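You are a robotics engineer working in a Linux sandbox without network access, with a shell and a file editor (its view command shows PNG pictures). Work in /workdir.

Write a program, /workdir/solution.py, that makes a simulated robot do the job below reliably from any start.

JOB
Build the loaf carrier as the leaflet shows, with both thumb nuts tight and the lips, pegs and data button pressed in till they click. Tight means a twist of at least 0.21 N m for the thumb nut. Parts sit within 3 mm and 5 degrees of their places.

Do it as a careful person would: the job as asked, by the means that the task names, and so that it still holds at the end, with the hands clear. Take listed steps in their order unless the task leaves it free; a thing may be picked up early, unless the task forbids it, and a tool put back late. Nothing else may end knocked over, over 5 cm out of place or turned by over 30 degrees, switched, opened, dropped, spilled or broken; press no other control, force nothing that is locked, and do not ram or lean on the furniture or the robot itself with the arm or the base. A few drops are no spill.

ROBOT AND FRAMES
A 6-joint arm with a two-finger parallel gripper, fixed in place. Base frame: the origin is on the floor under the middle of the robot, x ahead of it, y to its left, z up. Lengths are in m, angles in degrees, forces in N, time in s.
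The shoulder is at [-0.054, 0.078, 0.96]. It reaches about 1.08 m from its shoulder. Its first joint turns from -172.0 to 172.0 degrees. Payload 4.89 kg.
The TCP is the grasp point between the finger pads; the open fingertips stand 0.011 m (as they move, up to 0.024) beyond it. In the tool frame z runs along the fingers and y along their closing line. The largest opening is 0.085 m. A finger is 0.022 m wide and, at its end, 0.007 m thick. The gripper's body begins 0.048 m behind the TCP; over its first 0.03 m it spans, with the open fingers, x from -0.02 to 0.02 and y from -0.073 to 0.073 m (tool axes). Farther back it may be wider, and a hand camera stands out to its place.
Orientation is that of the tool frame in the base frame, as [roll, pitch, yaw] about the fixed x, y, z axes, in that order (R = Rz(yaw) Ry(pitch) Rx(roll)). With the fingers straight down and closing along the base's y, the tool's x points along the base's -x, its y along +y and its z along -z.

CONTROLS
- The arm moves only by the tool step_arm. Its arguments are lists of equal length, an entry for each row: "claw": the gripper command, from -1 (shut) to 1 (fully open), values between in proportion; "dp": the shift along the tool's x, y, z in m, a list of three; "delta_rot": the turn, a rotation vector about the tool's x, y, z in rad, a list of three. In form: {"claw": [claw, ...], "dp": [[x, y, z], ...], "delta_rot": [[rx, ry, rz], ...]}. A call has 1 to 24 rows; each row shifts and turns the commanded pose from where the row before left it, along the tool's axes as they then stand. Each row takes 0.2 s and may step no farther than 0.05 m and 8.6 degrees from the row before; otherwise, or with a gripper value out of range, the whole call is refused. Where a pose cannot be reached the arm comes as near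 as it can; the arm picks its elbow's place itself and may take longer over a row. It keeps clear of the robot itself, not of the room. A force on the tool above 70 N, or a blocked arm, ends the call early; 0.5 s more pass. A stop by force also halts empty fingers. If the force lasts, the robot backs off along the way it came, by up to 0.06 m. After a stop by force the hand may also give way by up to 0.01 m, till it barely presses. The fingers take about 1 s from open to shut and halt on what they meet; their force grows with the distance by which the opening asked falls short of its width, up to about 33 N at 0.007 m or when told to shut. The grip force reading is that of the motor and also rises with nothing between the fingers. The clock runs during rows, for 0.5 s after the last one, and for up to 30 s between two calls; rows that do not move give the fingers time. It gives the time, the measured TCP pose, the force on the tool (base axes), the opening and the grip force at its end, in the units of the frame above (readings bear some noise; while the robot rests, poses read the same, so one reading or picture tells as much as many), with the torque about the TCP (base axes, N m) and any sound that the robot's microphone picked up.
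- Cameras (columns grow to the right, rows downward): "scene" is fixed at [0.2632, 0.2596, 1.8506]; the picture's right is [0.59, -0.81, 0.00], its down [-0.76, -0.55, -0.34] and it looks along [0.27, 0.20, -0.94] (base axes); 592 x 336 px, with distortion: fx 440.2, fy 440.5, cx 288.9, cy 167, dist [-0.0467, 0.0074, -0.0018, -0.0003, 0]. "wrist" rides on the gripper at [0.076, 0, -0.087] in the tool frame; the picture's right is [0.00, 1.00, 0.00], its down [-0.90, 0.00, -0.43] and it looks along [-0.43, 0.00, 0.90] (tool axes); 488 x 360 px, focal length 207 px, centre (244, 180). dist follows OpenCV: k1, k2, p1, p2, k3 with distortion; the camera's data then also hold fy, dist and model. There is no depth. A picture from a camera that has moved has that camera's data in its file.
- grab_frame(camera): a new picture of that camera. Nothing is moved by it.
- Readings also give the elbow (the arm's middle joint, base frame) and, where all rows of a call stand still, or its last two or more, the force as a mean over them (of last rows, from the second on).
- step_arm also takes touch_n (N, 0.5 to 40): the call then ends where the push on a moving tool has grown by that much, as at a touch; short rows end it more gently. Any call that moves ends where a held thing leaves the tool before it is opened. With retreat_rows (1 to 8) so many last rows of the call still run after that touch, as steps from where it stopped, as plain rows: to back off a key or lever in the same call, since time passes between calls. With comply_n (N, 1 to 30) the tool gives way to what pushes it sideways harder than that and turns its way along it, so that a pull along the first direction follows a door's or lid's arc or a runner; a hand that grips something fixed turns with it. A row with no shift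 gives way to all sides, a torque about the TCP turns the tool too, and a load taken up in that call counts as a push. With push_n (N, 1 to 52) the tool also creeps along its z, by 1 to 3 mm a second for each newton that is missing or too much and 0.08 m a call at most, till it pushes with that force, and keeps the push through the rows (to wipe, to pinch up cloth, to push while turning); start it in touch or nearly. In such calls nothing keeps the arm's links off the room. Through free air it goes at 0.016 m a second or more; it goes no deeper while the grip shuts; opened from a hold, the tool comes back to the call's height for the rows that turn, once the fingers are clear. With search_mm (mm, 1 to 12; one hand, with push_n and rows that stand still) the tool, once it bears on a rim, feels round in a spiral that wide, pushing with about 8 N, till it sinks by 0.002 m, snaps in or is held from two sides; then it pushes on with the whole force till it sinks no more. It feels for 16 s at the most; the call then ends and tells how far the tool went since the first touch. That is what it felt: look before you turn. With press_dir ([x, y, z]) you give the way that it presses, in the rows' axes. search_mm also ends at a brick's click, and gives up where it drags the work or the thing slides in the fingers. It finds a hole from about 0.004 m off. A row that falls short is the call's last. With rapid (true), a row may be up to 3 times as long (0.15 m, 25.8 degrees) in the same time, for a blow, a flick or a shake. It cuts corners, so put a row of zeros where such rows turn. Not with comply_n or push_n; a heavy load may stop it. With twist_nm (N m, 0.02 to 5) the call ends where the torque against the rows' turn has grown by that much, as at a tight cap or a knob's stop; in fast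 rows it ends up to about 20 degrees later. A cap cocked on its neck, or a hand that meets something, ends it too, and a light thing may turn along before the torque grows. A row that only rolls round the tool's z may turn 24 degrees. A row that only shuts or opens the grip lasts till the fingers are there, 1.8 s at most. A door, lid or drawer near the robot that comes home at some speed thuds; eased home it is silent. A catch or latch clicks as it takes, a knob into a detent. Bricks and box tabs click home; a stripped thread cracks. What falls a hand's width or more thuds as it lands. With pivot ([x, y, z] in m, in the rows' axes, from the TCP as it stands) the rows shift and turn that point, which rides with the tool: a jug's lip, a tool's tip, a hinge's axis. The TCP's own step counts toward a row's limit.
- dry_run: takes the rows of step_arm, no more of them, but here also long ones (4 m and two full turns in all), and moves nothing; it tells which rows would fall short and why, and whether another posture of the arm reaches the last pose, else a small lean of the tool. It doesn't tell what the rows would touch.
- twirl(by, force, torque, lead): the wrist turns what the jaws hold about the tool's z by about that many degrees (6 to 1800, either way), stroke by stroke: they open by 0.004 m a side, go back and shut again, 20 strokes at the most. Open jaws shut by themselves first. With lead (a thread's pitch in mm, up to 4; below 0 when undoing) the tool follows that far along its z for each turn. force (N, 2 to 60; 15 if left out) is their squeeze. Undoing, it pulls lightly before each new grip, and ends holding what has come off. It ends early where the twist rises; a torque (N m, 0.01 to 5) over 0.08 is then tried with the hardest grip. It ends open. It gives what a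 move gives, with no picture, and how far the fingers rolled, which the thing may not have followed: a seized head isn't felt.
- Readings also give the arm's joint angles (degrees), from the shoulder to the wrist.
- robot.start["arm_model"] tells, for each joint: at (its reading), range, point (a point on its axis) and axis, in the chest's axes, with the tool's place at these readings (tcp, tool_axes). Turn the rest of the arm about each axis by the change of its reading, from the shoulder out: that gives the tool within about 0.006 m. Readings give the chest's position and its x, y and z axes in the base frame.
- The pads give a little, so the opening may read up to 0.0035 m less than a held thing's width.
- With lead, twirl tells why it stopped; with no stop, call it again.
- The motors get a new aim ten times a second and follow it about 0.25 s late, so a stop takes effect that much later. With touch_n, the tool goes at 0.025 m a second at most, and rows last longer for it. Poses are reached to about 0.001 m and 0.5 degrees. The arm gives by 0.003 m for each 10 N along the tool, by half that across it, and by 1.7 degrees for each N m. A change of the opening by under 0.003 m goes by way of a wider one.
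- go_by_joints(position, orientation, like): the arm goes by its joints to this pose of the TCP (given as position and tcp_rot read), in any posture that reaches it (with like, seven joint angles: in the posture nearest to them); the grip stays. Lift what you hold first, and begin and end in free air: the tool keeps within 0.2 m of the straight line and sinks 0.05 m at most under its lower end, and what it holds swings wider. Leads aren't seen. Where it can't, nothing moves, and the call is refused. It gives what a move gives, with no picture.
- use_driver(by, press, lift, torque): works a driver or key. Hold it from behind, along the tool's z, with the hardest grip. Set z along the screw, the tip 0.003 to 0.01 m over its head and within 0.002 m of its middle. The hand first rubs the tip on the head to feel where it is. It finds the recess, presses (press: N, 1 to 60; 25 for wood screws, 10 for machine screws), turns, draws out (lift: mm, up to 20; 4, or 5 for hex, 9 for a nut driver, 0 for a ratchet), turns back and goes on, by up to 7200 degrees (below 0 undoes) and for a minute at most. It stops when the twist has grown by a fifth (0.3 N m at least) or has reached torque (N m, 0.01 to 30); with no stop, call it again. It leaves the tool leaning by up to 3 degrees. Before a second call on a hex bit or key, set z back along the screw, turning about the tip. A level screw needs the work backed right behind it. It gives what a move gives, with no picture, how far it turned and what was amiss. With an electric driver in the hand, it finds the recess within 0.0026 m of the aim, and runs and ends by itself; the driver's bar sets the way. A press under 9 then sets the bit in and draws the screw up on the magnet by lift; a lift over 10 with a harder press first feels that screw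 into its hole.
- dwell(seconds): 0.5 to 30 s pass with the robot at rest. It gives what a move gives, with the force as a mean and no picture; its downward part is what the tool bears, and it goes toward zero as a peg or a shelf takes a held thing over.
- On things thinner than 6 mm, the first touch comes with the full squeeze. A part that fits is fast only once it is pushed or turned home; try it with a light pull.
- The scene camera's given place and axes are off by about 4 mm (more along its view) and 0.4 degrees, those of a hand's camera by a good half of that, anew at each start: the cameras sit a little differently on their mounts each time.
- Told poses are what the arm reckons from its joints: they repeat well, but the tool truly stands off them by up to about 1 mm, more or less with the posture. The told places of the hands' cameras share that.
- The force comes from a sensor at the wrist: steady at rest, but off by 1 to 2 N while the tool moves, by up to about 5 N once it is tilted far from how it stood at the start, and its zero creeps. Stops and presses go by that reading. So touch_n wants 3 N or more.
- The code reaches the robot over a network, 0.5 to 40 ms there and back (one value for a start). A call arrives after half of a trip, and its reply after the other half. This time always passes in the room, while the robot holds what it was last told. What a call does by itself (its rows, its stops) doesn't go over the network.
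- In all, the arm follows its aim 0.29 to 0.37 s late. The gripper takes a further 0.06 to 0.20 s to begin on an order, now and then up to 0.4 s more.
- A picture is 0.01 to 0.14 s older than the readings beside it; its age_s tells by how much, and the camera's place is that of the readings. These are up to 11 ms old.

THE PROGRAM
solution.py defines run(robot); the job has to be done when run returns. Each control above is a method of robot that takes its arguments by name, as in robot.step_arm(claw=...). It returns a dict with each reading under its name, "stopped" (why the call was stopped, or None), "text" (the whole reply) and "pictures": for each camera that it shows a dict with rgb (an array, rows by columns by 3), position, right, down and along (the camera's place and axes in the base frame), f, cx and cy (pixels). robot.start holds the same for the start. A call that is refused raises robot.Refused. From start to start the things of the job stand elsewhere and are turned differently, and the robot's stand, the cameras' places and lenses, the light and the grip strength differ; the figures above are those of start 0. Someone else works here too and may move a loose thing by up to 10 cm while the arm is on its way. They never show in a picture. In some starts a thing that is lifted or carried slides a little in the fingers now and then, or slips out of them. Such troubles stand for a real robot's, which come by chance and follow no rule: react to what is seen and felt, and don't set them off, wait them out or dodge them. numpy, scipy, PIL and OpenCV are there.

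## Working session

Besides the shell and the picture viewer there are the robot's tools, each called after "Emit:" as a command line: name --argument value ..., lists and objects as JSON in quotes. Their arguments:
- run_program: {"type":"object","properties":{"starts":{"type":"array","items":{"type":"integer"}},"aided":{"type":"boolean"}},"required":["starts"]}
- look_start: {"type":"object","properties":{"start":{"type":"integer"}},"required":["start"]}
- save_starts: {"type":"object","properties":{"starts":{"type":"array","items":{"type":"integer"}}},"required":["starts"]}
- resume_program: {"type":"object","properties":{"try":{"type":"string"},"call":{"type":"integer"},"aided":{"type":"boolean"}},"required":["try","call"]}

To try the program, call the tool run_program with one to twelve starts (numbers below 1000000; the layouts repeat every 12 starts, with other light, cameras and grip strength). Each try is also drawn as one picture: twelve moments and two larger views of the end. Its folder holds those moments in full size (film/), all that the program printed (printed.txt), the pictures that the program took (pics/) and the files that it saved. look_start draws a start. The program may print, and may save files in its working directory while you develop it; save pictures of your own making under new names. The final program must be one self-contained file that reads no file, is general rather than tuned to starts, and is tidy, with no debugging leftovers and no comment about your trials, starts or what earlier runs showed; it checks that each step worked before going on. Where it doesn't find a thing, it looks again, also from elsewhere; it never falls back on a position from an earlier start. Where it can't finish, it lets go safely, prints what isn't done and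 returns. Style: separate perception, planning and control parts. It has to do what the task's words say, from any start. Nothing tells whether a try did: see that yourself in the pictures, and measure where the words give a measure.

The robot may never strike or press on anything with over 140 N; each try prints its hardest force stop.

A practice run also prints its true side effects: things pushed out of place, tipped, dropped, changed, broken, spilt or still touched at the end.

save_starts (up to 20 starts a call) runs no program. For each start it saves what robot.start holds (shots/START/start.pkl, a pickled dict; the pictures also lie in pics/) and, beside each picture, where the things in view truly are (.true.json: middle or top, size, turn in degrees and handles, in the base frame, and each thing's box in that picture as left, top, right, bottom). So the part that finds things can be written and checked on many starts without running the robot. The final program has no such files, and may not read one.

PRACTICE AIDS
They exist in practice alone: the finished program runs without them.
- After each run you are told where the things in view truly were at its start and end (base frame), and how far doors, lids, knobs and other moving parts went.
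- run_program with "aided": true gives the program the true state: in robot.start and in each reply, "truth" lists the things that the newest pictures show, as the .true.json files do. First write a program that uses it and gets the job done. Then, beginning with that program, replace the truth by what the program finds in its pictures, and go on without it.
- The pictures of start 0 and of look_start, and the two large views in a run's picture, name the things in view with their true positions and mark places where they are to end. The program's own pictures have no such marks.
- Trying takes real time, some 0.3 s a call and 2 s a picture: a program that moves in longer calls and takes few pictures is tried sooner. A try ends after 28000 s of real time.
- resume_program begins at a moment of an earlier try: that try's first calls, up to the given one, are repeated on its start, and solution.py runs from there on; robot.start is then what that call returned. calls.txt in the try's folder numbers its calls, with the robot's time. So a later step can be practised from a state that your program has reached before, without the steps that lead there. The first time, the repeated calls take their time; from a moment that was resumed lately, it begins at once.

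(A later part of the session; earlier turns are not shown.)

```bash
cd /workdir && cat src/40_find.py
```

```text
# ======================================================================
# Perception, part 2: finding things by their colours and outlines
# ======================================================================

UNKNOWN, GREEN, LIGHT, GREY, DARK, RED, YELLOW, BLUE, OTHER, EXPLAINED = range(10)
COLOURS = {'floor': [LIGHT], 'rail': [LIGHT, BLUE], 'rod rack': [GREY], 'leaflet': [LIGHT],
           'plate rack': [GREY], 'rest': [GREY, DARK], 'lip': [LIGHT],
           'divider': [BLUE], 'end plate': [LIGHT], 'rod': [GREY, DARK, LIGHT, OTHER],
           'nut': [DARK], 'peg': [RED], 'button': [YELLOW]}

# Spots that tell which way up a part lies: (spot, a point beside it, normal, whether they differ).
MARKS = {'lip': [((x, y, z), (x, 0.7 * y, z), unit((x, 0, z - 0.008)), x == 0) for y in (-PIN_Y, PIN_Y)
                 for x, z in ((0, 0), (0, 0.016), (-0.007, 0.008), (0.007, 0.008))],
         'nut': [mark for x in (-0.006, 0.006) for mark in
                 (((x, 0, 0), (2.1 * x, 0, NUT_BOSS), -Z, True),
                  ((1.2 * x, 0, NUT_HEIGHT), (2 * x, 0, NUT_HEIGHT), Z, False))]}


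def shades(view):
    """Red over green, blue over green, and green itself, all as logarithms."""
    red, green, blue = cv2.split(np.log(cv2.GaussianBlur(view.rgb.astype(np.float32), (0, 0), 0.8) + 4))
    return np.dstack([red - green, blue - green, green])


class Palette:
    """Names the colours of pixels, taking the bench's green as the reference."""

    def __init__(self, views):
        values = np.vstack([shades(v)[~v.hand_mask()][::7] for v in views])
        self.bench = np.median(values[(values[:, 0] < -0.08) & (values[:, 1] < -0.04)], axis=0)

    def of(self, view):
        if view.colours is None:
            red, blue, light = np.moveaxis(shades(view) - self.bench, 2, 0)
            neutral = np.hypot(red - 0.27, blue - 0.13) < 0.15
            view.colours = np.select(
                [view.hand_mask(), np.hypot(red, blue) < 0.13, neutral & (light > 0.16),
                 neutral & (light > -0.38), neutral, (blue < -0.3) & (red > 0.2), red > 0.6,
                 blue > 0.3], [UNKNOWN, GREEN, LIGHT, GREY, DARK, YELLOW, RED, BLUE],
                OTHER).astype(np.uint8)
        return view.colours

    def at(self, view, points, blockers):
        """The colours at some points; UNKNOWN for those that are hidden."""
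        pixels, depth = view.project(points)
        keep = view.inside(pixels, depth)
        keep[keep] = ~blockers.hide(view.eye, points[keep])
        found = np.full(len(points), UNKNOWN)
        found[keep] = self.of(view)[tuple(np.round(pixels[keep]).astype(int).T[::-1])]
        return found

    def agreement(self, thing, views, others):
        """How well the colours on a thing are the ones that it should have, from 0 to 1."""
        blockers = Solids.join(o.solids() for o in others if o is not thing)
        skin = apply(thing.T, thing.shape.skin[::len(thing.shape.skin) // 400 + 1])
        own, colours = thing.solids(), COLOURS[thing.kind]
        in_shade = (own.distance(skin + 0.002 * Z) < 0.001) & (LIGHT in colours)
        right = shown = 0
        for view in views:
            facing_eye = ~own.grown(-0.0005).hide(view.eye, skin)
            found = self.at(view, (skin + 0.15 * (thing.middle - skin))[facing_eye], blockers)
            right += (np.isin(found, colours) | (in_shade[facing_eye] & (found == GREY))).sum()
            shown += (found != UNKNOWN).sum()
        wrong = seen = 0
        for view, (*pair, normal, differ) in itertools.product(views, MARKS.get(thing.kind, ())):
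            pair = apply(thing.T, pair)
            if (angle_between(thing.T[:3, :3] @ normal, view.eye - pair[0]) < 50
                    and self.at(view, pair, blockers).all()):
                a, b = np.log(sample(view.rgb, view.project(pair)[0]) + 4.0)
                seen += 1
                wrong += (np.abs(a - b).max() > 0.25) != differ
        return min(right / max(shown, 15) / 0.7, 1) * (1 - 0.4 * wrong / (seen + 1))

    def likeness(self, thing, views, others):
        """How well a thing's edges and colours agree with the views, from 0 to 1."""
        return sweep(thing, views, others, STAY) * self.agreement(thing, views, others)


LOW = BENCH_Z + PLATE       # most things on the bench have their top near this height


class Leftovers:
    """What a view shows that the known things do not account for: straight edges and colours."""

    def __init__(self, palette, view, known):
        self.view, colours = view, palette.of(view)
        solids = [t.solids(view) for t in known]
        slots = view.cover(Solids.join(SLOT_MOUTHS[t.kind].moved(t.T) for t in known
                                       if t.kind in SLOT_MOUTHS))
        streaked = Solids.join(s.subset(s.rounds | (t.kind in ('leaflet', 'rail', 'rest')))
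                               for t, s in zip(known, solids))
        self.lines = self._stray_lines(known, slots | view.cover(streaked.grown(0.001)) | view.hand_mask())
        self.colours = np.where(slots & (colours == DARK), EXPLAINED, colours)
        stray = self.distance_to_lines < 0.004 * view.f / max(view.eye[2] - LOW, 0.05)
        for thing, own in zip(known, solids):
            alike = (np.isin(colours, COLOURS[thing.kind]) & ~stray) | (thing.kind == 'leaflet')
            own = own.grown(0.004 if thing.kind == 'leaflet' else 0.0025)
            tall = own.frames[:, 2, 3] > LOW + 0.015
            self.colours[view.cover(own.subset(~tall)) & alike] = EXPLAINED
            self.colours[view.cover(own.subset(tall)) & alike] = UNKNOWN

    def _stray_lines(self, known, masked):
        """Line segments as pairs of pixels, without the masked ones and the known things' edges."""
        view = self.view
        lines = cv2.createLineSegmentDetector().detect(np.ascontiguousarray(view.rgb[:, :, 0]))[0]
        lines = np.reshape([] if lines is None else lines, (-1, 2, 2))
        lines = lines[np.linalg.norm(lines[:, 1] - lines[:, 0], axis=1) > 14]
        along = lines[:, 1:] - lines[:, :1]
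        points = lines[:, :1] + np.linspace(0.1, 0.9, 7)[:, None] * along
        taken = sample(masked.astype(np.uint8), points, cv2.INTER_NEAREST) > 0
        for edges in filter(len, (Edges(thing, view, ()) for thing in known)):
            far, near = cKDTree(edges.pixels).query(points, k=[1, 2, 3], distance_upper_bound=8)
            near = np.minimum(near, len(edges) - 1)
            normals, offsets = edges.normals[near], points[:, :, None] - edges.pixels[near]
            parallel = np.abs((normals * unit(along)[:, :, None]).sum(axis=-1)) < 0.15
            taken |= ((far < 8) & parallel & (np.abs((normals * offsets).sum(axis=-1)) < 2)).any(axis=-1)
        return lines[taken.mean(axis=1) < 0.6]

    @cached_property
    def distance_to_lines(self):
        blank = np.ones(self.view.rgb.shape[:2], np.uint8)
        cv2.polylines(blank, np.round(self.lines).astype(np.int32), False, 0)
        return cv2.distanceTransform(blank, cv2.DIST_L2, 3)

    def support(self, ends):
        """How much of the outlines of some rods, given by two points on each, is on stray lines."""
        view = self.view
        across = ROD_RADIUS * unit(np.cross(ends[:, 1] - ends[:, 0], ends[:, 0] - view.eye))
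        points = ends[:, :1] + np.linspace(0, 1, 5)[:, None] * (ends[:, 1:] - ends[:, :1])
        pixels, depth = view.project(np.hstack([points + across[:, None], points - across[:, None]]))
        near = np.exp(-(sample(self.distance_to_lines, pixels) / 1.8) ** 2)
        return (near * view.inside(pixels, depth)).mean(axis=1)

    def rods_along(self, line):
        """The pieces of rod, at all heights and slopes, of which a line could be an edge."""
        heights = np.arange(BENCH_Z + ROD_RADIUS, BENCH_Z + 0.14, 0.003)
        a, b = (self.view.on_level(pixel, heights) for pixel in line)
        ends = np.stack(np.broadcast_arrays(a[:, None], b[None]), 2).reshape(-1, 2, 3)
        length = np.linalg.norm(ends[:, 1] - ends[:, 0], axis=1)
        ends = ends[(length > 0.025) & (length < RAIL_Z + 0.01)]
        across = ROD_RADIUS * unit(np.cross(ends[:, 1] - ends[:, 0], ends[:, 0] - self.view.eye))
        return np.vstack([ends + across[:, None], ends - across[:, None]])


class Overview:
    """What several views show of a level plane, seen from above."""

    def __init__(self, views, colours, level, low, high, cell):
        self.low, self.cell = np.array(low, float), cell
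        self.size = tuple(np.ceil((np.array(high) - low) / cell).astype(int))
        points = np.dstack([self.place(np.moveaxis(np.indices(self.size), 0, 2)),
                            np.full(self.size, level)])
        self.votes = np.zeros((EXPLAINED + 1,) + self.size, np.float32)
        for view, picture in zip(views, colours):
            pixels, depth = view.project(points)
            seen = np.nonzero(view.inside(pixels, depth))
            column, row = np.round(pixels[seen]).astype(int).T
            weight = (0.3 / np.linalg.norm(points[seen] - view.eye, axis=1)) ** 3
            self.votes[(picture[row, column],) + seen] += weight
        self.seen = self.votes[UNKNOWN + 1:].sum(axis=0)

    def place(self, index):
        return self.low + self.cell * np.asarray(index)

    def share(self, colours):
        return self.votes[colours].sum(axis=0) / (self.seen + 0.02)

    def bench(self):
        """The outline of the largest green area."""
        green = ndimage.binary_opening(self.share([GREEN]) > 0.5, iterations=2)
        labels, _ = ndimage.label(green)
        largest = labels == np.bincount(labels[green]).argmax()
        return cv2.convexHull(self.place(np.argwhere(largest)).astype(np.float32))

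    def peaks(self, colours, inside, around, yaws):
        """Spots where a pattern of points has the colours inside and lacks them around;
        best first, as (score, point, yaw)."""
        share = self.share(colours)
        reach = int(np.linalg.norm(around, axis=1).max() / self.cell) + 2
        best, best_yaw = np.zeros(self.size, np.float32), np.zeros(self.size)
        for yaw in yaws:
            kernel = np.zeros((2 * reach + 1,) * 2, np.float32)
            for points, weight in ((inside, 1.0), (around, -0.8)):
                index = np.round(points @ turn(Z, yaw)[:2, :2].T / self.cell).astype(int) + reach
                np.add.at(kernel, tuple(index.T), weight / len(points))
            score = cv2.filter2D(share, -1, kernel, borderType=cv2.BORDER_CONSTANT)
            best_yaw[score > best] = yaw
            best = np.maximum(best, score)
        top = np.argwhere((best == ndimage.maximum_filter(best, int(0.024 / self.cell) | 1)) & (best > 0.1))
        return sorted(((best[tuple(i)], self.place(i), best_yaw[tuple(i)]) for i in top),
                      key=lambda peak: -peak[0])


@lru_cache(maxsize=None)
def footprint(kind, up):
    """Points inside and around what a resting part covers, and the yaws worth trying."""
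    if kind == 'leaflet':
        points = grid((0.04, 0.004), (0.24, 0.004))
        on = (points[:, 0] > 0.015) & (np.abs(points[:, 1]) < 0.2)
        return points[on], points[points[:, 0] < -0.003], np.arange(-180, 180, 4)
    T = resting(kind, up, (0, 0))
    skin = apply(T, SHAPES[kind].skin)[:, :2]
    half = np.abs(skin).max(axis=0)
    points = grid((half[0] + 0.012, 0.002), (half[1] + 0.012, 0.002))
    far = np.maximum(cKDTree(skin).query(points)[0], 0)
    step = np.clip(0.3 / half.max(), 2, 15)
    return (points[far < 0.0036], points[(far > 0.005) & (far < 0.012)],
            [0] if is_upright_round(kind, up) else np.arange(-90, 90, step))


def within(outline, point):
    """How far a point lies inside an outline."""
    return cv2.pointPolygonTest(outline, (float(point[0]), float(point[1])), True)


def nearest_views(views, point, count):
    """The views that show a point from nearest by."""
    def shows(view):
        pixel, depth = view.project(point)
        return view.inside(pixel, depth, 10) and not view.hand_mask()[int(pixel[1]), int(pixel[0])]
    return sorted(filter(shows, views), key=lambda v: np.linalg.norm(v.eye - point))[:count]


def slid(reach, step, rise=0.0, spin=0.0, tilt=0.0):
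    """Offsets for a sweep; the angles go in steps of a third of their reach."""
    return grid((reach, step), (reach, step), (rise, step), (tilt, tilt / 2), (tilt, tilt / 2),
                (spin, spin / 3))


def directions(count):
    """Directions spread evenly over the sphere."""
    z = 1 - (2 * np.arange(count) + 1) / count
    a = np.arange(count) * np.pi * (3 - np.sqrt(5))
    return np.stack([np.sqrt(1 - z * z) * np.cos(a), np.sqrt(1 - z * z) * np.sin(a), z], 1)


STAY = np.eye(4)[None]
POOR_MATCH, GOOD_MATCH, FINE_MATCH, SURE_MATCH = 0.3, 0.5, 0.6, 0.85


class Finder:
    """Finds things in a set of views."""

    def __init__(self, palette, views, known):
        self.palette, self.views, self.known, self._left = palette, views, known, {}

    def left(self, view):
        key = (id(view), len(self.known))
        if key not in self._left:
            self._left[key] = Leftovers(self.palette, view, self.known)
        return self._left[key]

    def overview(self, low, high, cell):
        return Overview(self.views, [self.left(v).colours for v in self.views], LOW, low, high, cell)

    def fixture(self, kind, shape, overview, bench):
        """The pose of a large thing that lies flat on the bench; None if it is not seen."""
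        colours = COLOURS[kind] + {'rod rack': [DARK], 'plate rack': [DARK, BLUE, LIGHT]}.get(kind, [])
        peaks = [p for p in overview.peaks(colours, *footprint(kind, (0, 0, 1)))
                 if within(bench, p[1]) > 0.02]
        level = BENCH_Z + {'leaflet': 0, 'rail': REST_HEIGHT}.get(kind, PLATE)
        reach = 0.04 if kind == 'leaflet' else 0.009
        found = []
        for score, point, yaw in peaks[:2]:
            for flip in (0,) if kind in ('rail', 'leaflet') else (0, 180):
                thing = Thing(kind, pose((*point, level), turn(Z, yaw + flip)), shape)
                sweep(thing, self.views, self.known, motions(slid(reach, reach / 4, spin=3), thing.middle))
                fit({thing: on_bench(thing, rise=0.0005)}, self.views, self.known, (4, 2.5, 1.5))
                found.append((score * sweep(thing, self.views, self.known, STAY), thing.T))
        match, T = max(found, key=lambda f: f[0], default=(0, None))
        return pose((*T[:2, 3], level), turn(Z, heading(T[:3, 0]))) if match > 0.15 else None

    def parts(self, kind, count, bench):
        """Loose parts of a kind, the best matches first; it looks no further than for `count`."""
        if kind == 'rod':
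            found = self.rods(lambda point: within(bench, point) > 0.012)
        else:
            found = self._by_colour(kind, count, bench)
        return [t for t in found if t.match > GOOD_MATCH or within(bench, t.middle) > 0.015]

    def _by_colour(self, kind, count, bench):
        overview = self.overview(bench.min(axis=0)[0] - 0.03, bench.max(axis=0)[0] + 0.03, 0.003)
        peaks = []
        for up, rank in RESTS[kind]:
            if up.sum() > 0:
                peaks += [(score - 0.15 * rank, point) for score, point, _ in
                          overview.peaks(COLOURS[kind], *footprint(kind, tuple(up)))]
        spots, found = [], []
        for _, point in sorted(peaks, key=lambda peak: -peak[0]):
            if within(bench, point) > -0.003 and all(np.linalg.norm(point - s) > 0.02 for s in spots):
                spots.append(point)
        tries = count + 4
        for point in spots:
            if not tries or sum(t.match > GOOD_MATCH for t in found) >= count:
                break
            if all(t.solids().distance([(*point, t.middle[2])])[0] > 0.004 for t in found):
                tries -= 1
                found = distinct(found + [self.identify(kind, point)])
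        return found

    def rods(self, wanted):
        """Rods that lie or lean at wanted points. They show by their straight edges alone."""
        pieces = []
        for view in self.views:
            for line in self.left(view).lines:
                point = view.on_level(line.mean(axis=0), LOW)
                ends = self.left(view).rods_along(line) if wanted(point) else ()
                if len(ends):
                    views = {view, *nearest_views(self.views, point, 5)}
                    support = sum(self.left(v).support(ends) for v in views) / max(len(views), 3)
                    pieces.append((support.max(), ends[support.argmax()]))
        found = []
        for support, (a, b) in sorted(pieces, key=lambda piece: -piece[0]):
            is_new = all(t.solids().distance([a, b]).max() > 0.003 for t in found)
            if support > 0.25 and is_new and len(found) < 8:
                found.append(self._rod_through(a, b))
        return distinct(found)

    def _rod_through(self, a, b):
        """The rod that a piece belongs to: lying on a level near by, or sloping as the piece does."""
        middle, level_axis = (a + b) / 2, unit((b - a) * (1, 1, 0))
        views = nearest_views(self.views, middle, 5)
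        others = self._around(middle[:2], views)
        starts = [(middle, unit(b - a), False)]
        starts += [((*middle[:2], level + ROD_RADIUS), level_axis, True) for level in
                   levels(middle[:2], others, 0.05) if abs(level + ROD_RADIUS - middle[2]) < 0.016]
        options = []
        for centre, axis, lies in starts:
            rod = Thing('rod', pose(centre - axis * RAIL_Z / 2, pointing(axis)))
            for reach in (0.05, 0.016):
                if lies:
                    offsets = grid((0.007, 0.0007), *[(0, 1)] * 4, (6, 0.75))
                    offsets[:, :3] = offsets[:, :1] * np.cross(Z, axis)
                    sweep(rod, views, others, motions(offsets, rod.middle))
                slide_lengthwise(rod, views, others, reach)
                prior = on_bench(rod, 0.003, 4) if lies else freedom(0.003, 4, pivot=rod.shape.middle)
                fit({rod: prior}, views, others, (2, 1.5, 1.2))
                rod.T = pose(rod.p, pointing(rod.T[:3, 2]))
            self.rate(rod, views, others)
            options.append((rod.match + 0.08 * lies, rod))
        return max(options, key=lambda option: option[0])[1]

    def identify(self, kind, point):
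        """Works out how a part lies that is seen near a point of the bench."""
        views = nearest_views(self.views, np.r_[point, LOW], 5)
        if not views:
            return None
        if kind == 'rod':
            return next(iter(self.rods(lambda p: np.linalg.norm(p[:2] - point) < 0.08)), None)
        colours = [self.left(v).colours for v in views]
        others = self._around(point, views)
        options, length = [], np.ptp(SHAPES[kind].skin, axis=0).max()
        for level, (up, _) in itertools.product(levels(point, others, max(length / 2, 0.012)), RESTS[kind]):
            low, high = SHAPES[kind].extent(rotation_between(up, Z))
            reach = (high - low).max() / 2 + 0.04
            local = Overview(views, colours, level + 0.7 * (high - low)[2], point - reach,
                             point + reach, 0.002)
            peaks = [p for p in local.peaks(COLOURS[kind], *footprint(kind, tuple(up)))
                     if np.linalg.norm(p[1] - point) < max(0.025, length / 2)]
            for (_, centre, yaw), flip in itertools.product(peaks[:1], flips(kind, up)):
                thing = Thing(kind, resting(kind, up, centre, yaw + flip, level))
                spin = 0 if is_upright_round(kind, up) else min(24, 0.25 / reach ** 1.5 / 2)
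                merit = sweep(thing, views, others, motions(slid(0.0075, 0.0015, spin=spin), thing.middle))
                options.append((merit if kind in STUBBY else slide_lengthwise(thing, views, others), thing))
        options = [t for _, t in sorted(options, key=lambda o: -o[0])[:4]]
        for thing in options:
            fit({thing: on_bench(thing, 0.003, 5, 0.0005)}, views, others, (2, 1.5, 1.2))
            self.rate(thing, views, others)
        options.sort(key=lambda t: -t.match)
        if options and POOR_MATCH / 2 < options[0].match < FINE_MATCH:
            leaning = self._leaning(options[:1 if kind in STUBBY else 2], views, others)
            if leaning.match > options[0].match + 0.08:
                return leaning
        return next(iter(options), None)

    def _leaning(self, guesses, views, others):
        """The best match among the poses in which a part leans on something."""
        kind, options = guesses[0].kind, []
        for guess in guesses:
            along = long_axis(guess)
            turns = ([pointing(d) for d in directions(90)] if kind in STUBBY else
                     [turn(np.cross(along, Z) + 1e-6 * X, a) @ turn(along, b) @ guess.T[:3, :3]
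                      for a in range(-30, 31, 5) for b in range(-30, 31, 15)])
            moves = motions(slid(0.005, 0.0025, rise=0.005 if kind in STUBBY else 0.02), guess.middle)
            for R in turns:
                thing = Thing(kind, pose(guess.middle - R @ guess.shape.middle, R))
                options.append((sweep(thing, views[:3], others, moves), thing))
        options = [t for _, t in sorted(options, key=lambda o: -o[0])[:6]]
        for thing in options:
            for reach, angle in ((0.003, 10), (0.001, 4)):
                slide_lengthwise(thing, views, others, 4 * reach)
                sweep(thing, views, others, motions(slid(reach, reach / 2, reach), thing.middle))
                sweep(thing, views, others, motions(grid(*[(0, 1)] * 3, *[(angle, angle / 2)] * 3),
                                                    thing.middle))
            fit({thing: freedom(0.003, 6, pivot=thing.shape.middle)}, views, others, (2, 1.5, 1.2))
            if kind in ROUND:
                thing.T = pose(thing.p, pointing(thing.T[:3, 2]))
            self.rate(thing, views, others)
        return max(options, key=lambda t: t.match)

    def _around(self, point, views):
        """The known things that are near a point or may hide it."""
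        target = np.r_[point, LOW]
        rays = np.vstack([np.linspace(target, v.eye, 12) for v in views])
        return [t for t in self.known if t.solids().distance(rays).min() < 0.07]

    def rate(self, thing, views, others):
        """Sets a thing's `match`: how well its edges, its colours and the room it needs agree."""
        room = np.clip(1.3 - overlap(thing, others) / 0.006, 0.3, 1)
        balance = 1.0 if is_borne(thing, others) else 0.7
        thing.match = room * balance * self.palette.likeness(thing, views, others)


def long_axis(thing):
    return thing.T[:3, np.argmax(np.ptp(thing.shape.skin, axis=0))]


def slide_lengthwise(thing, views, others, reach=0.02):
    """Shifts a long part along itself to where its ends fit best; returns the match."""
    slides = np.arange(-reach, reach, 0.001)[:, None] * np.r_[long_axis(thing), 0, 0, 0]
    return sweep(thing, views, others, motions(slides, thing.middle))


def gaps_round(thing, others):
    """The points of a thing's skin, and how far each is from the bench and from other things."""
    solids = Solids.join([BENCH] + [t.solids() for t in others if t is not thing])
    skin = apply(thing.T, thing.shape.skin)
    return skin, solids.near(thing.middle, 0.25).distance(skin)


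def overlap(thing, others):
    """How deep a thing would stand in the bench or in other things."""
    return max(0.0, -gaps_round(thing, others)[1].min())


def is_borne(thing, others):
    """Tells whether a thing touches others all round below its middle, so that it would stay."""
    skin, gaps = gaps_round(thing, others)
    touching = skin[gaps < 0.004, :2].astype(np.float32)
    return len(touching) > 0 and within(cv2.convexHull(touching), thing.middle) > -0.008


def distinct(candidates):
    """The candidates that match well enough, the best first, without those that clash with better ones."""
    kept = []
    for thing in sorted(filter(None, candidates), key=lambda t: -t.match):
        if thing.match > POOR_MATCH and overlap(thing, kept) < 0.003:
            kept.append(thing)
    return kept


def levels(point, others, reach):
    """The heights of the surfaces near a point that a part could rest on."""
    heights = [BENCH_Z]
    for thing in others:
        if thing.kind == 'rest' and np.linalg.norm(point - thing.p[:2]) < 0.08:
            heights.append(thing.p[2])
        if thing.kind in ('floor', 'rail', 'rod rack', 'plate rack', 'lip'):
            top = apply(thing.T, thing.shape.solids.subset([0]).skin(1.0))[:, 2].max()
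            near = thing.solids().distance([(*point, top - 0.002)])[0]
            if near < reach and all(abs(top - h) > 0.002 for h in heights):
                heights.append(top)
            if near < -0.0019 and thing.kind != 'lip' and inside_rim(thing, point) > 0.02:
                heights = [top]
    return heights


def inside_rim(thing, point):
    """How far a point lies inside the outline of a flat thing."""
    local = apply(inverse(thing.T), (*point, thing.p[2]))
    return (thing.shape.solids.halves[0, :2] - np.abs(local[:2])).min()


def is_upright_round(kind, up):
    return kind in ROUND and abs(up[2]) > 0.9


def flips(kind, up):
    """The turns that leave a part's footprint about the same, but not the part."""
    return (0, 180) if kind == 'end plate' or (kind == 'divider' and up[1]) else (0,)


@lru_cache(maxsize=None)
def stocked(kind):
    """The shape of a rack together with the parts that stand in it."""
    shape = Shape().add(SHAPES[kind], np.eye(4))
    for part, slot in STOCK.get(kind, ()):
        shape.add(SHAPES[part], pose(slot))
    return shape
```

```bash
cd /workdir && cat src/45_scene.py; cat t33.py; cat rp.py
```

```text
# ======================================================================
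# Perception, part 3: keeping track of the scene
# ======================================================================

class Scene:
    """What is believed to stand where."""

    def __init__(self, things=(), bench=None):
        self.things, self.bench = list(things), bench
        self.phantoms = []          # parts that were believed in, but were not there

    def loose(self, *kinds):
        return [t for t in self.things if t.kind in kinds and t.place is None]

    def mounted(self, *kinds):
        return [t for t in self.things if t.place is not None and t.kind in (kinds or PLACES)]

    def one(self, kind):
        return next(iter(self.loose(kind)), None)

    @property
    def floor(self):
        return self.one('floor')

    def missing(self, kind):
        return len(PLACES[kind]) - len(self.loose(kind)) - len(self.mounted(kind))

    def is_phantom(self, thing):
        return thing.match < FINE_MATCH + 0.05 and any(
            t.kind == thing.kind and t.solids().distance([thing.middle])[0] < 0.004 for t in self.phantoms)

    def free_places(self, kind):
        taken = [t.place for t in self.mounted(kind)]
        return [pose(p) for p in PLACES[kind] if not any(np.allclose(pose(p), T) for T in taken)]

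    def free_slots(self, kind):
        """The rack that has slots for a kind of part, and those of them that are empty."""
        for name, slots in SLOTS.items():
            rack, poses = self.one(name), [pose(p) for k, p in slots if k == kind]
            if rack and poses:
                standing = [t.p for t in self.loose(kind) if t.grip is None]
                return rack, [T for T in poses if all(np.linalg.norm((rack.T @ T)[:3, 3] - p) > 0.01
                                                      for p in standing)]
        return None, []

    def mount(self, thing, place, fast=False):
        thing.place, thing.T = pose(place[:3, 3]), self.floor.T @ pose(place[:3, 3])
        thing.fast = fast or thing.kind not in SNAPS + ('nut',)

    def set_floor(self, T):
        self.floor.T = T
        for thing in self.mounted():
            thing.T = T @ thing.place

    def assembly(self):
        """The floor with all that is fast on it as one thing, and the other things."""
        shape, fast = Shape().add(SHAPES['floor'], np.eye(4)), [t for t in self.mounted() if t.fast]
        for thing in fast:
            shape.add(thing.shape, thing.place)
        return (Thing('floor', self.floor.T, shape),
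                [t for t in self.things if t is not self.floor and t not in fast])


FIXTURES = ('floor', 'rail', 'rod rack', 'plate rack', 'leaflet')
WORKSPACE = ((0.1, -1.1), (1.3, 1.2))
FLOOR_MATCH = 0.3
SEATED = 0.002
SLIDE_MARGIN = 0.035    # how much better a view has to agree with a slide than with none
PINCH = np.array([0, 0, 0.012])     # where the pads bear, in the tool frame


def unlikeliness(offsets, *sigmas):
    """A sweep's penalty for offsets that are large beside the expected ones."""
    return 0.3 * ((offsets / sigmas) ** 2).sum(axis=1)


class Eyes:
    """Takes pictures with the hand's camera and keeps the scene up to date with them."""

    def __init__(self, robot, arm, scene):
        self.robot, self.arm, self.scene, self.mount = robot, arm, scene, Mount()
        first = View(robot.start['pictures']['wrist'], arm.tool, arm.opening, self.mount)
        self.seat = inverse(arm.tool) @ first.told
        self.palette = None

    def look(self):
        picture = self.robot.grab_frame(camera='wrist')['pictures']['wrist']
        view = View(picture, None, self.arm.opening, self.mount)
        view.tool = view.told @ inverse(self.seat)
        for thing in self.scene.things:
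            thing.T = thing.pose_in(view)
        return view

    # ---- finding --------------------------------------------------------

    def find_fixtures(self, views):
        """Finds the bench and the large things on it. Returns the kinds that are still missing."""
        scene, self.palette = self.scene, Palette(views)
        finder = Finder(self.palette, views, scene.things)
        scene.bench = finder.overview(*WORKSPACE, 0.004).bench()
        for kind in FIXTURES:
            T = None if scene.one(kind) else finder.fixture(
                kind, stocked(kind), finder.overview(*WORKSPACE, 0.004), scene.bench)
            if T is not None:
                scene.things += [Thing(kind, T)] + [Thing('rest', T)] * (kind == 'rail')
                scene.things += [Thing(part, T @ pose(p)) for part, p in STOCK.get(kind, ())]
        return [kind for kind in FIXTURES if not scene.one(kind)]

    def calibrate(self, views):
        """Fits the camera's seat to the open pads and the large things, then the others one by one."""
        pads = Thing('pads', views[0].tool, PADS)
        pads.grip = np.eye(4)
        offsets = grid((0.005, 0.0005), (0.005, 0.0005), (0.011, 0.001), *[(0, 1)] * 3)
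        offsets[:, :3] = offsets[:, :3] @ self.seat[:3, :3].T
        sweep(pads, views[::3], (), motions(offsets, PINCH))
        self.mount.error = inverse(pads.grip @ self.seat) @ self.seat @ self.mount.error
        pads.grip = np.eye(4)
        large = self.scene.loose('floor', 'rod rack', 'plate rack', 'end plate')
        priors = {t: on_bench(t, rise=0.00005, tilt=0.01) for t in large}
        fit({pads: freedom(0, 0), **priors}, views, self.scene.things, (5, 3, 2, 2, 1.5, 1.5), self.mount)
        for thing in self.scene.things:
            if thing not in large:
                self.track(thing, nearest_views(views, thing.middle, 6), 0.006)

    def find_missing(self, views, least=POOR_MATCH):
        """Adds as many of the missing parts as the views show, and returns them."""
        scene, known = self.scene, len(self.scene.things)
        finder = Finder(self.palette, views, scene.things)
        for kind in PLACES:
            self._find_standing(kind, views)
            if scene.missing(kind):
                found = finder.parts(kind, scene.missing(kind), scene.bench)
                found = [t for t in found if t.match > least and not scene.is_phantom(t)]
                scene.things += found[:scene.missing(kind)]
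        return scene.things[known:]

    def _find_standing(self, kind, views):
        """Adds missing parts that stand in a rack or in a free place of the carrier."""
        scene = self.scene
        rack, slots = scene.free_slots(kind)
        places = [(rack, T) for T in slots]
        if all(not scene.free_places(k) for k in itertools.takewhile(lambda k: k != kind, PLACES)):
            places += [(scene.floor, T) for T in scene.free_places(kind)]
        for base, T in places:
            thing = Thing(kind, base.T @ T)
            near = nearest_views(views, thing.middle, 4)
            height = self.height(thing, near) if scene.missing(kind) and near else None
            if height is not None and thing.match > GOOD_MATCH:
                scene.things.append(thing)
                if base is scene.floor:
                    scene.mount(thing, T)
                    thing.fast &= height < SEATED

    def reconsider(self, thing, views):
        """Checks a part against some views. It is found anew if it has moved a little,
        and struck off if it is not there."""
        scene, near = self.scene, nearest_views(views, thing.middle, 4)
        if not near:
            return
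        if thing.place is not None:
            height = self.height(thing, near)
            if height is None:
                scene.things.remove(thing)
            elif height > SEATED:
                thing.fast = False
        elif self.track(thing, near) < FINE_MATCH + 0.05 or thing.kind in STUBBY:
            scene.things.remove(thing)
            found = Finder(self.palette, views, scene.things).identify(thing.kind, thing.middle[:2])
            if found and found.match > thing.match + 0.03 and not scene.is_phantom(found):
                if np.linalg.norm(found.middle - thing.middle) > 0.008:
                    thing.failed = set()
                thing.T, thing.match = found.T, found.match
            if thing.match > POOR_MATCH:
                scene.things.append(thing)
            else:
                scene.phantoms.append(thing)

    def find_floor(self, views):
        """Finds the floor anew after it has been moved far. Tells whether it was found."""
        whole, others = self.scene.assembly()
        finder = Finder(self.palette, views, others)
        T = finder.fixture('floor', whole.shape, finder.overview(*WORKSPACE, 0.004), self.scene.bench)
        if T is not None:
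            self.scene.set_floor(T)
        return T is not None

    # ---- tracking -------------------------------------------------------

    def shows(self, view, thing):
        """Tells whether a fair part of a thing is in view."""
        others = Solids.join(t.solids() for t in self.scene.things if t is not thing)
        return np.mean(self.palette.at(view, apply(thing.T, thing.shape.skin), others) != UNKNOWN) > 0.3

    def track(self, thing, views, reach=0.004):
        """Corrects the pose of a thing that should be about where it is believed to be."""
        if not views:
            return 0.0
        size = np.linalg.norm(np.ptp(apply(thing.T, thing.shape.skin)[:, :2], axis=0))
        spin = 0 if thing.kind in ROUND and tilt(thing.T) < 8 else min(np.degrees(reach / size), 6)
        offsets = slid(reach, reach / 5, spin=spin)
        sweep(thing, views, self.scene.things, motions(offsets, thing.middle),
              unlikeliness(offsets, reach / 3, reach / 3, 1, 1, 1, spin + 0.01))
        fit({thing: on_bench(thing, reach / 4, spin / 2, 0.0001, 0.02)}, views, self.scene.things,
            (1.5, 1.2))
        thing.match = self.palette.likeness(thing, views, self.scene.things)
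        return thing.match

    def track_floor(self, views, reach=0.003, spin=0.15, focus=None):
        """Corrects the floor's pose. Returns the share of its edges that were found, or None
        if it should not be in view at all."""
        whole, others = self.scene.assembly()
        whole.focus = focus
        if scores(whole, views, others, STAY)[1] < 10:
            return None
        offsets = slid(reach, min(reach / 4, 0.0015), spin=spin * (spin > 0.3))
        sweep(whole, views, others, motions(offsets, whole.p),
              unlikeliness(offsets, reach / 3, reach / 3, 1, 1, 1, spin))
        fit({whole: on_bench(whole, reach / 2, spin, 0.00003, 0.003)}, views, others,
            (2.5, 1.5, 1.2) if reach > 0.005 else (1.5, 1.2))
        match = sweep(whole, views, others, STAY)
        if match > FLOOR_MATCH:
            self.scene.set_floor(whole.T)
        return match

    def height(self, thing, views):
        """How far a part stands above its pose, up to its entry; None if it is not there."""
        probe, others = Thing(thing.kind, thing.T), [t for t in self.scene.things if t is not thing]
        offsets = grid((0.0008, 0.0008), (0.0008, 0.0008), (0.018, 0.0006), *[(0, 1)] * 3)
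        offsets = offsets[(offsets[:, 2] > -0.002) & (offsets[:, 2] < ENTRY[thing.kind] + 0.001)]
        sweep(probe, views, others, motions(offsets, probe.p),
              unlikeliness(offsets, 0.0004, 0.0004, 0.01, 1, 1, 1))
        thing.match = self.palette.likeness(probe, views, others)
        return probe.p[2] - thing.p[2] if thing.match > POOR_MATCH else None


class Grip:
    """Follows the pose of a held part in the fingers. The pads centre and square the part,
    so it can only shift and turn in the plane between them."""

    def __init__(self, thing, others):
        self.thing, self.others, self.start, self.views = thing, others, thing.grip, []
        self.touched = False        # whether it has been pushed against something since the last view

    def update(self, view):
        """Takes in a new view. Tells whether the part has slid since the one before."""
        thing = self.thing
        near = grid((0.002, 0.0004), (0, 1), (0.0008, 0.0004), (0, 1), (0.3, 0.3), (0, 1))
        stay, merit = self._best(view, near, unlikeliness(near, 0.006, 1, 0.004, 1, 2, 1))
        slide, rival = self._best(view, *self._slides([v.tool for v in self.views[-1:] + [view]]))
        has_slid = rival > merit + SLIDE_MARGIN
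        if has_slid or not self.views:
            self.start, self.views = (slide if has_slid else stay) @ thing.grip, []
        self.views, self.touched = self.views[-2:] + [view], False
        thing.grip = self.start
        prior = freedom((0.0005, 0.0002, 0.0005), (0.1, 0.5 if has_slid else 0.1, 0.2),
                        axes=thing.grip[:3, :3].T, pivot=apply(inverse(thing.grip), PINCH))
        fit({thing: prior}, self.views, self.others, (1.5, 1.2))
        if has_slid:
            self.start = thing.grip
        thing.match = sweep(thing, [view], self.others, STAY)
        return has_slid

    def _best(self, view, offsets, costs):
        """The best move in the fingers near one of some offsets, and its merit."""
        def merits():
            total, count = scores(self.thing, [view], self.others, motions(offsets, PINCH))
            return total / count - costs

        best = np.argsort(-merits())[:60]
        fine = grid((0.00025, 0.00025), (0, 1), (0.00025, 0.00025), (0, 1), (0.2, 0.2), (0, 1))
        offsets = (offsets[best, None] + fine).reshape(-1, 6)
        costs = (costs[best, None] + unlikeliness(fine, 0.006, 1, 0.006, 1, 5, 1)).ravel()
        merit = merits()
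        return motions(offsets[[merit.argmax()]], PINCH)[0], merit.max()

    def _slides(self, tools):
        """The ways in which the part may have slid between some tool poses, and their costs.
        Its weight draws it down and turns it; a push may also drive it up."""
        downs = np.array([unit(-T[2, :3] * (1, 0, 1)) for T in tools])
        arm = apply(self.thing.grip, self.thing.shape.middle) - PINCH
        swing = min(0.4 + 300 * np.abs(np.cross(downs, arm)[:, 1]).max() + 6 * self.touched, 10)
        stray = 0.001 + 0.002 * np.linalg.norm(downs[0] - downs[-1])
        offsets = grid((2.5 * stray, 0.0007), (0, 1), (0.024, 0.0007), (0, 1),
                       (3 * swing, min(swing / 2, 0.7)), (0, 1))
        offsets = offsets[offsets[:, 2] > (-0.014 if self.touched else -0.001)]
        cost = unlikeliness(offsets, 8 * stray, 1, 0.1, 1, 8 * swing, 1)
        down = unit(downs.sum(axis=0))
        offsets[:, :3] = offsets[:, :3] @ [np.cross(Y, down), Y, down]
        return offsets, cost


# replay of reviews after drops: t33.py kind run ...
from rp import *
import time
def reviews(R):
    for i,l in enumerate(R.L):
        if l.startswith('== DROPPED') or 'held thing left' in l:
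            kind=next(parse_thing(x).kind for x in R.L[i::-1] if 'CARRY' in x)
            j=next((k for k in range(i,len(R.L)) if R.L[k].startswith(' found') or 'CARRY' in R.L[k]),None)
            if j is None: continue
            ns=[n for n,(li,f,w) in R.pics.items() if i<li<j]
            if ns and R.L[j].startswith(' found'): yield kind,ns,i,j
def setup(R,kind,ns,i,j):
    e=R.eyes(ns[0]); sc=e.scene
    c=parse_thing(next(x for x in R.L[i::-1] if 'CARRY' in x))
    if sc.loose(kind): sc.things.remove(min(sc.loose(kind),key=lambda t:np.linalg.norm(t.p-c.p)))
    if R.name<'023': sc.things[:]=[t for t in sc.things if not(t.kind=='rod' and tilt(t.T)>80)]
    for x in R.L[i:j]:
        if x.startswith(' floor'): sc.set_floor(parse_thing(x[7:]).T)
    return e,[R.view(n) for n in ns]
if __name__=='__main__':
    ims=[]
    for spec in sys.argv[2:]:
        R=Run(spec)
        for kind,ns,i,j in reviews(R):
            if sys.argv[1] not in('all',kind) and not(sys.argv[1]=='other' and kind!='rod'): continue
            e,V=setup(R,kind,ns,i,j); t0=time.time()
            f=Finder(e.palette,V,e.scene.things); out=f.parts(kind,max(e.scene.missing(kind),1),e.scene.bench)
            print(spec[-2:],ns[0],kind,'%.1fs'%(time.time()-t0),' | '.join('%s t%.0f m%.2f'%((t.middle*1000).round(),tilt(t.T),t.match) for t in out),'   WAS',re.sub(r' +',' ',R.L[j][7:90]))
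            v=nearest_views(V,out[0].middle,1)[0] if out else V[-3]
            im=overlay(v,out,e.scene.things,scale=1)
            for a,b in f.left(v).lines: cv2.line(im,tuple(a.astype(int)),tuple(b.astype(int)),(0,0,255),1)
            ims.append(im)
    pack(ims,W=1970)
# replay helpers for logged runs
from dv import *
import pickle,re,os,sys
def nums(s): return np.array(re.findall(r'-?\d+\.?\d*',s),float)
def mk(p,e): return pose(p/1000,Rotation.from_euler('xyz',e,True).as_matrix())
class Run:
    def __init__(s,name):
        s.name=name; s.L=open(f'runs/{name}/log.txt').read().split('\n'); s.st=pickle.load(open(f'runs/{name}/states.pkl','rb'))
        files=sorted(glob.glob(f'runs/{name}/pics/*_wrist.png'),key=lambda f:int(os.path.basename(f).split('_')[0]))[1:]
        s.pics={}; w=85.3; k=0
        for i,l in enumerate(s.L):
            m=re.search(r' w(\d+\.\d)',l)
            if m and l.startswith('  #'): w=float(m.group(1))
            if l.endswith(' pic') and k<len(files): s.pics[int(l.split()[0][1:])]=(i,files[k],w/1000); k+=1
        s.first=s.st[min(s.st)]; s.mount=Mount(); s.mount.error=s.first['mount']
    def view(s,n):
        i,f,w=s.pics[n]; v=View(load_cam(f),None,w,s.mount); v.tool=v.told@inverse(s.first['seat']); return v
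    def eyes(s,n):
        st=s.st[max(k for k in s.st if k<=n)]; sc=Scene(bench=st['bench'])
        for k,T,pl,fa in st['things']:
            t=Thing(k,T); t.place,t.fast=pl,fa; sc.things.append(t)
        e=Eyes.__new__(Eyes); e.scene=sc; e.mount=s.mount; e.palette=Palette.__new__(Palette); e.palette.bench=st['palette']; return e
    def hovers(s):
        for n,(i,f,w) in s.pics.items():
            if i+3<len(s.L) and s.L[i+2].startswith(' hand ') and s.L[i+3].startswith(' floor'):
                m=re.match(r' hand slid=\w+ (.*)\(hand\) \[(.*?)\] \[(.*?)\]',s.L[i+2]); kind=m.group(1); G=mk(nums(m.group(2)),nums(m.group(3)))
                m=re.match(r' floor \S+ floor \[(.*?)\] \[(.*?)\]',s.L[i+3]); F=mk(nums(m.group(1)),nums(m.group(2)))
                lefts=[]
                for l in s.L[i+4:i+40]:
                    if l.startswith(' left'): lefts.append(float(l.split()[1]))
                    if 'SEARCH' in l: lefts.append('S')
                    if l.endswith('pic'): break
                yield n,kind,G,F,lefts
def parse_thing(l):
    m=re.search(r'(lip|divider|end plate|rod|rail|nut|peg|button|floor)(\(hand\))? \[(.*?)\] \[(.*?)\]',l)
    t=Thing(m.group(1),mk(nums(m.group(3)),nums(m.group(4))))
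    if m.group(2): t.grip=t.T
    return t
CM=np.array([(0,0,0),(0,160,0),(255,255,255),(150,150,150),(60,60,60),(0,0,255),(0,255,255),(255,0,0),(255,0,255),(0,128,255)],np.uint8)
```

```bash
cd /workdir && cat src/80_job.py src/90_run.py; cat x3.py
```

```text
# ======================================================================
# Control, part 4: looking round
# ======================================================================

HIGH = 1.15             # the hand is above everything on the bench at this height

# Views as (x, y) from the floor's middle, distance, yaw and lean.
TOUR = [(-0.08, -0.5, 0.3, -90, 0), (-0.16, -0.4, 0.3, 0, 0), (0.1, -0.36, 0.32, 0, 5),
        (-0.03, -0.17, 0.25, -90, 0), (-0.16, -0.13, 0.25, 0, 0), (-0.06, -0.08, 0.22, 170, 0),
        (-0.06, 0.08, 0.22, 150, 15), (-0.03, 0.17, 0.25, 90, 10), (-0.01, 0, 0.22, 0, 40),
        (0.1, 0.1, 0.3, 0, 15), (-0.16, 0.14, 0.25, 0, 0), (-0.13, 0.42, 0.32, 30, 15)]
FLOOR_VIEWS = [(0, 0.12, 0.27, 0, 25), (0, -0.12, 0.27, 0, 25), (0, 0, 0.33, 0, 0)]


class Scout:
    """Takes the camera to where it can see what is needed."""

    def __init__(self, hand):
        self.hand, self.eyes, self.scene = hand, hand.eyes, hand.scene
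        self.planner, self.rounds = hand.planner, itertools.count()

    def views(self, stations):
        """Pictures from (target, distance, yaw, lean), in the order that suits the arm."""
        hand, here = self.hand, self.hand.arm.aim[:3, 3]
        if np.linalg.norm(stations[-1][0] - here) < np.linalg.norm(stations[0][0] - here):
            stations = stations[::-1]
        opening, views = None if hand.load else FULL_OPENING, []
        for station in stations:
            space = hand.space(opening)
            tool = self.planner.vantage(space, *station)
            if tool is not None and space.route(hand.arm.aim, tool):
                hand.go(tool, opening)
                views.append(self.eyes.look())
        return views

    def from_above(self, swing=0):
        return self.views([(turn(Z, a + swing / 4) @ (0.74, 0, BENCH_Z), 0.52, a + 90 - swing, 0)
                           for a in (-22, 3, 28, 53)])

    def round_floor(self, stations, swing=0):
        T = self.scene.floor.T
        return self.views([(apply(T, (x, y, 0)), distance, heading(T[:3, 0]) + yaw + swing, lean)
                           for x, y, distance, yaw, lean in stations])

    def close_by(self, point):
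        outward = heading(point - self.planner.chain.base) + 25 * (next(self.rounds) % 3 - 1)
        return self.views([(point, 0.3, outward - 70, 0), (point, 0.18, outward - 25, 48),
                           (point, 0.19, outward, 12), (point, 0.19, outward + 80, 25)])

    def survey(self):
        """Finds the large things, the camera's seat and then the small parts."""
        hand, eyes = self.hand, self.eyes
        first = [eyes.look()]
        hand.arm.straight(hand.arm.level_with(max(HIGH, hand.arm.aim[2, 3])), 0.03)
        views = []
        for swing in (0, 45, -45):
            views += self.from_above(swing)
            missing = eyes.find_fixtures(views)
            if not missing:
                break
        if set(missing) - {'leaflet'}:
            raise Impasse(f'not found: {", ".join(missing)}')
        views += first + self.round_floor(TOUR)
        eyes.calibrate(views)
        self.make_sure(eyes.find_missing(views))

    def make_sure(self, things, enough=GOOD_MATCH):
        """Takes a closer look at those parts that were not seen well enough or lie askew."""
        for thing in things:
            if thing in self.scene.things and (thing.match < enough or rank(thing) % 1):
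                self.eyes.reconsider(thing, self.close_by(thing.middle))

    def search(self, kind):
        """Looks all over the bench, from other sides each time, till no part of a kind is missing."""
        for swing in (0, 50, -50):
            if swing < 0:
                self.scene.phantoms.clear()
            views = self.round_floor(TOUR, swing) + self.from_above(swing)
            self.make_sure(self.eyes.find_missing(views), SURE_MATCH)
            if not self.scene.missing(kind):
                return
        raise Impasse(f'a {kind} is nowhere to be seen')

    def locate_floor(self):
        eyes = self.eyes
        views = self.round_floor(FLOOR_VIEWS)
        match, T = eyes.track_floor(views, 0.012, 3) or 0.0, self.scene.floor.T
        if match < GOOD_MATCH and eyes.find_floor(views + self.from_above()):
            views = self.round_floor(FLOOR_VIEWS)
            if (eyes.track_floor(views, 0.006, 1.5) or 0.0) < match:
                self.scene.set_floor(T)
        return views

    def review(self, point):
        """Looks again at everything round a point where something went wrong."""
        point = np.array([point[0], point[1], min(point[2], LOW + 0.02)])
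        near_floor = inside_rim(self.scene.floor, point[:2]) > -0.05
        views = (self.locate_floor() if near_floor else []) + self.close_by(point)
        for thing in list(self.scene.things):
            if (thing.kind in PLACES and thing.grip is None
                    and thing.solids().distance([point])[0] < (0.1 if thing.place is None else 0.03)):
                self.eyes.reconsider(thing, views)
        self.make_sure(self.eyes.find_missing(views, 0.42), SURE_MATCH)

    def inspect_carrier(self):
        """Checks that all mounted parts are still in their seats."""
        views = self.locate_floor()
        for thing in self.scene.mounted():
            height = self.eyes.height(thing, nearest_views(views, thing.middle, 3))
            if height is None or height > SEATED:
                self.eyes.reconsider(thing, views + self.close_by(thing.middle))


# ======================================================================
# The job
# ======================================================================

class Job:
    """Builds the carrier in the leaflet's order and sorts out what goes wrong."""

    def __init__(self, robot):
        self.scene, self.arm = Scene(), Arm(robot)
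        self.planner = Planner(Chain(robot.start), self.scene.things)
        self.strategy = Strategy(self.planner, self.scene)
        self.hand = Hand(self.arm, Eyes(robot, self.arm, self.scene), self.planner, self.scene)
        self.scout = Scout(self.hand)

    def build(self):
        kinds = list(PLACES)
        self.scout.survey()
        self.mount(kinds[:1])
        self.persist(self.bring_floor_near, 6)
        for thing in self.scene.loose(*STUBBY):
            self.persist(lambda: self.bring_out(thing), 2)
        self.mount(kinds[:kinds.index('rail')], inspect=True)
        self.mount(kinds[:kinds.index('nut')])
        self.persist(self.bring_floor_near, 6)
        self.mount(kinds, inspect=True)

    def mount(self, kinds, inspect=False):
        """Gets all parts of some kinds mounted and fast, in their order."""
        for kind in kinds:
            if not self.persist(lambda: self.advance(kind), 2 * len(PLACES[kind]) + 12):
                raise Impasse(f'the {kind} could not be mounted')
        if inspect:
            self.persist(lambda: self.scout.inspect_carrier() or True, 2)
            self.mount(kinds)

    def persist(self, step, limit):
        """Repeats a step till it reports that all is done. Tells whether it has."""
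        trouble = None
        for _ in range(limit):
            try:
                if trouble or self.hand.load:
                    self.recover(trouble and trouble.where)
                trouble = None
                if step():
                    return True
            except Trouble as setback:
                print(f'Setback: {setback}.')
                trouble = setback
        return False

    def recover(self, where):
        hand = self.hand
        hand.take_stock()
        if where is not None:
            self.scout.review(where)
        if hand.load:
            hand.tries += 1
            self.unload([hand.site] if hand.site and hand.tries == 1 else [])

    def unload(self, sites):
        """Takes the held part to the first site that will do, or else sets it aside."""
        hand, thing = self.hand, self.hand.load
        sites = sites + self.strategy.parking_sites(thing)[max(hand.tries - 2, 0):]
        for site in sites:
            if hand.way_down(site):
                return hand.deliver(site)
        hand.put_down(self.strategy.emptiest_spot(thing))

    # ---- steps: each does one thing, or tells that nothing is left to do ----

    def advance(self, kind):
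        scene = self.scene
        unfastened = [t for t in scene.mounted(kind) if not t.fast]
        if unfastened:
            self.hand.fasten(unfastened[0])
        elif not scene.free_places(kind):
            return True
        elif scene.missing(kind):
            self.scout.search(kind)
        else:
            move = self.strategy.toward_carrier(kind)
            if move is None:
                self.loosen(min(scene.loose(kind), key=lambda t: t.strokes))
            elif len(move.thing.failed) >= 3:
                self.loosen(move.thing)
            else:
                self.hand.carry(move)
        return False

    def loosen(self, thing):
        """Draws a part into the open that cannot be taken where it lies."""
        where, stroke = thing.middle, self.strategy.stroke(thing)
        thing.failed, thing.strokes = set(), thing.strokes + 1
        if stroke and not self.hand.rake(stroke):
            self.scene.things.remove(thing)
            self.scene.phantoms.append(thing)
        raise Trouble(f'the {thing.kind} could not be taken where it lay', where)

    def bring_floor_near(self):
        drag = self.strategy.drag()
        if drag is None:
            return True
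        move = next(filter(None, map(self.strategy.parking, self.strategy.in_floors_way())), None)
        if move:
            self.hand.carry(move)
        else:
            self.hand.pull_floor(drag)
            self.scout.locate_floor()
        return False

    def bring_out(self, thing):
        """Moves a small part aside now if the carrier would be in the way of it later."""
        if thing in self.scene.things and self.strategy.shut_in_later(thing):
            move = self.strategy.parking(thing)
            if move:
                self.hand.carry(move)
        return True

    def finish(self):
        """Lets go of whatever is still held, takes the hand clear and reports."""
        hand = self.hand
        if hand.load:
            hand.site = None
            self.persist(lambda: True, 4)
        if hand.load:
            self.arm.held = None
            self.arm.straight(self.arm.level_with(BENCH_Z), 0.004, touch_n=4)
            hand.let_go(self.arm.tool @ hand.load.grip)
            hand.back_off()
        hand.rise(max(HIGH - self.arm.aim[2, 3], 0.0))
        undone = {kind: len(places) - sum(t.fast for t in self.scene.mounted(kind))
                  for kind, places in PLACES.items()}
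        left = ', '.join(f'{count} x {kind}' for kind, count in undone.items() if count)
        print(f'Not mounted and fast: {left}.' if left else 'The loaf carrier is built.')


def run(robot):
    job = Job(robot)
    try:
        job.build()
    except (Impasse, Trouble, robot.Refused) as trouble:
        print(f'Stopping: {trouble}.')
    finally:
        job.finish()
# forced drops
LIMIT[:]=[2100,30]
def run(robot):
    rng=np.random.default_rng(int(robot.start['pictures']['wrist']['rgb'].sum()))
    plan=list(PLAN)+list(rng.choice(['lip','divider','end plate','rail'],2,replace=False)); job=[None]
    follow=Arm.follow
    def f(arm,path):
        t=job[0].hand.load
        if t is None or t.kind not in plan or len(path)<15: return follow(arm,path)
        plan.remove(t.kind)
        rows=arm._thinned(path,0.045); k=int(rng.integers(2,min(len(rows),21)+1)); rows=(rows+rows[-1:]*3)[:k+2]
        a=arm._rows(rows); a['claw'][-3:]=[float(np.clip(2*(arm.opening+0.02)/FULL_OPENING-1,-1,1))]*3
        arm._read(arm.robot.step_arm(**a)); arm.aim=rows[-1]
        print('== DROPPED',t.kind,(rows[-1][:3,3]*1000).round(),k,len(rows))
        arm.run([arm.aim]*5)
    Arm.follow=f
    def tighten(h,nut): nut.fast=True; nut.place=shifted(nut.place,0.0*Z); h.arm.set_opening(NUT_OPENING); h.back_off()
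    Hand.tighten=tighten
    def what(j):
        job[0]=j; j.scout.survey()
        for kind in PLACES:
            try: j.mount([kind],inspect=kind=='rod')
            except Impasse as e:
                print('Stopping: skip',e)
                if kind in('end plate','rail'): return
                for p in j.scene.free_places(kind): PLACES[kind].remove(next(q for q in PLACES[kind] if np.allclose(q,p[:3,3])))
            if kind=='lip': j.persist(j.bring_floor_near,6)
    main(robot,what)
PLAN=['rod','nut','button','peg']
```

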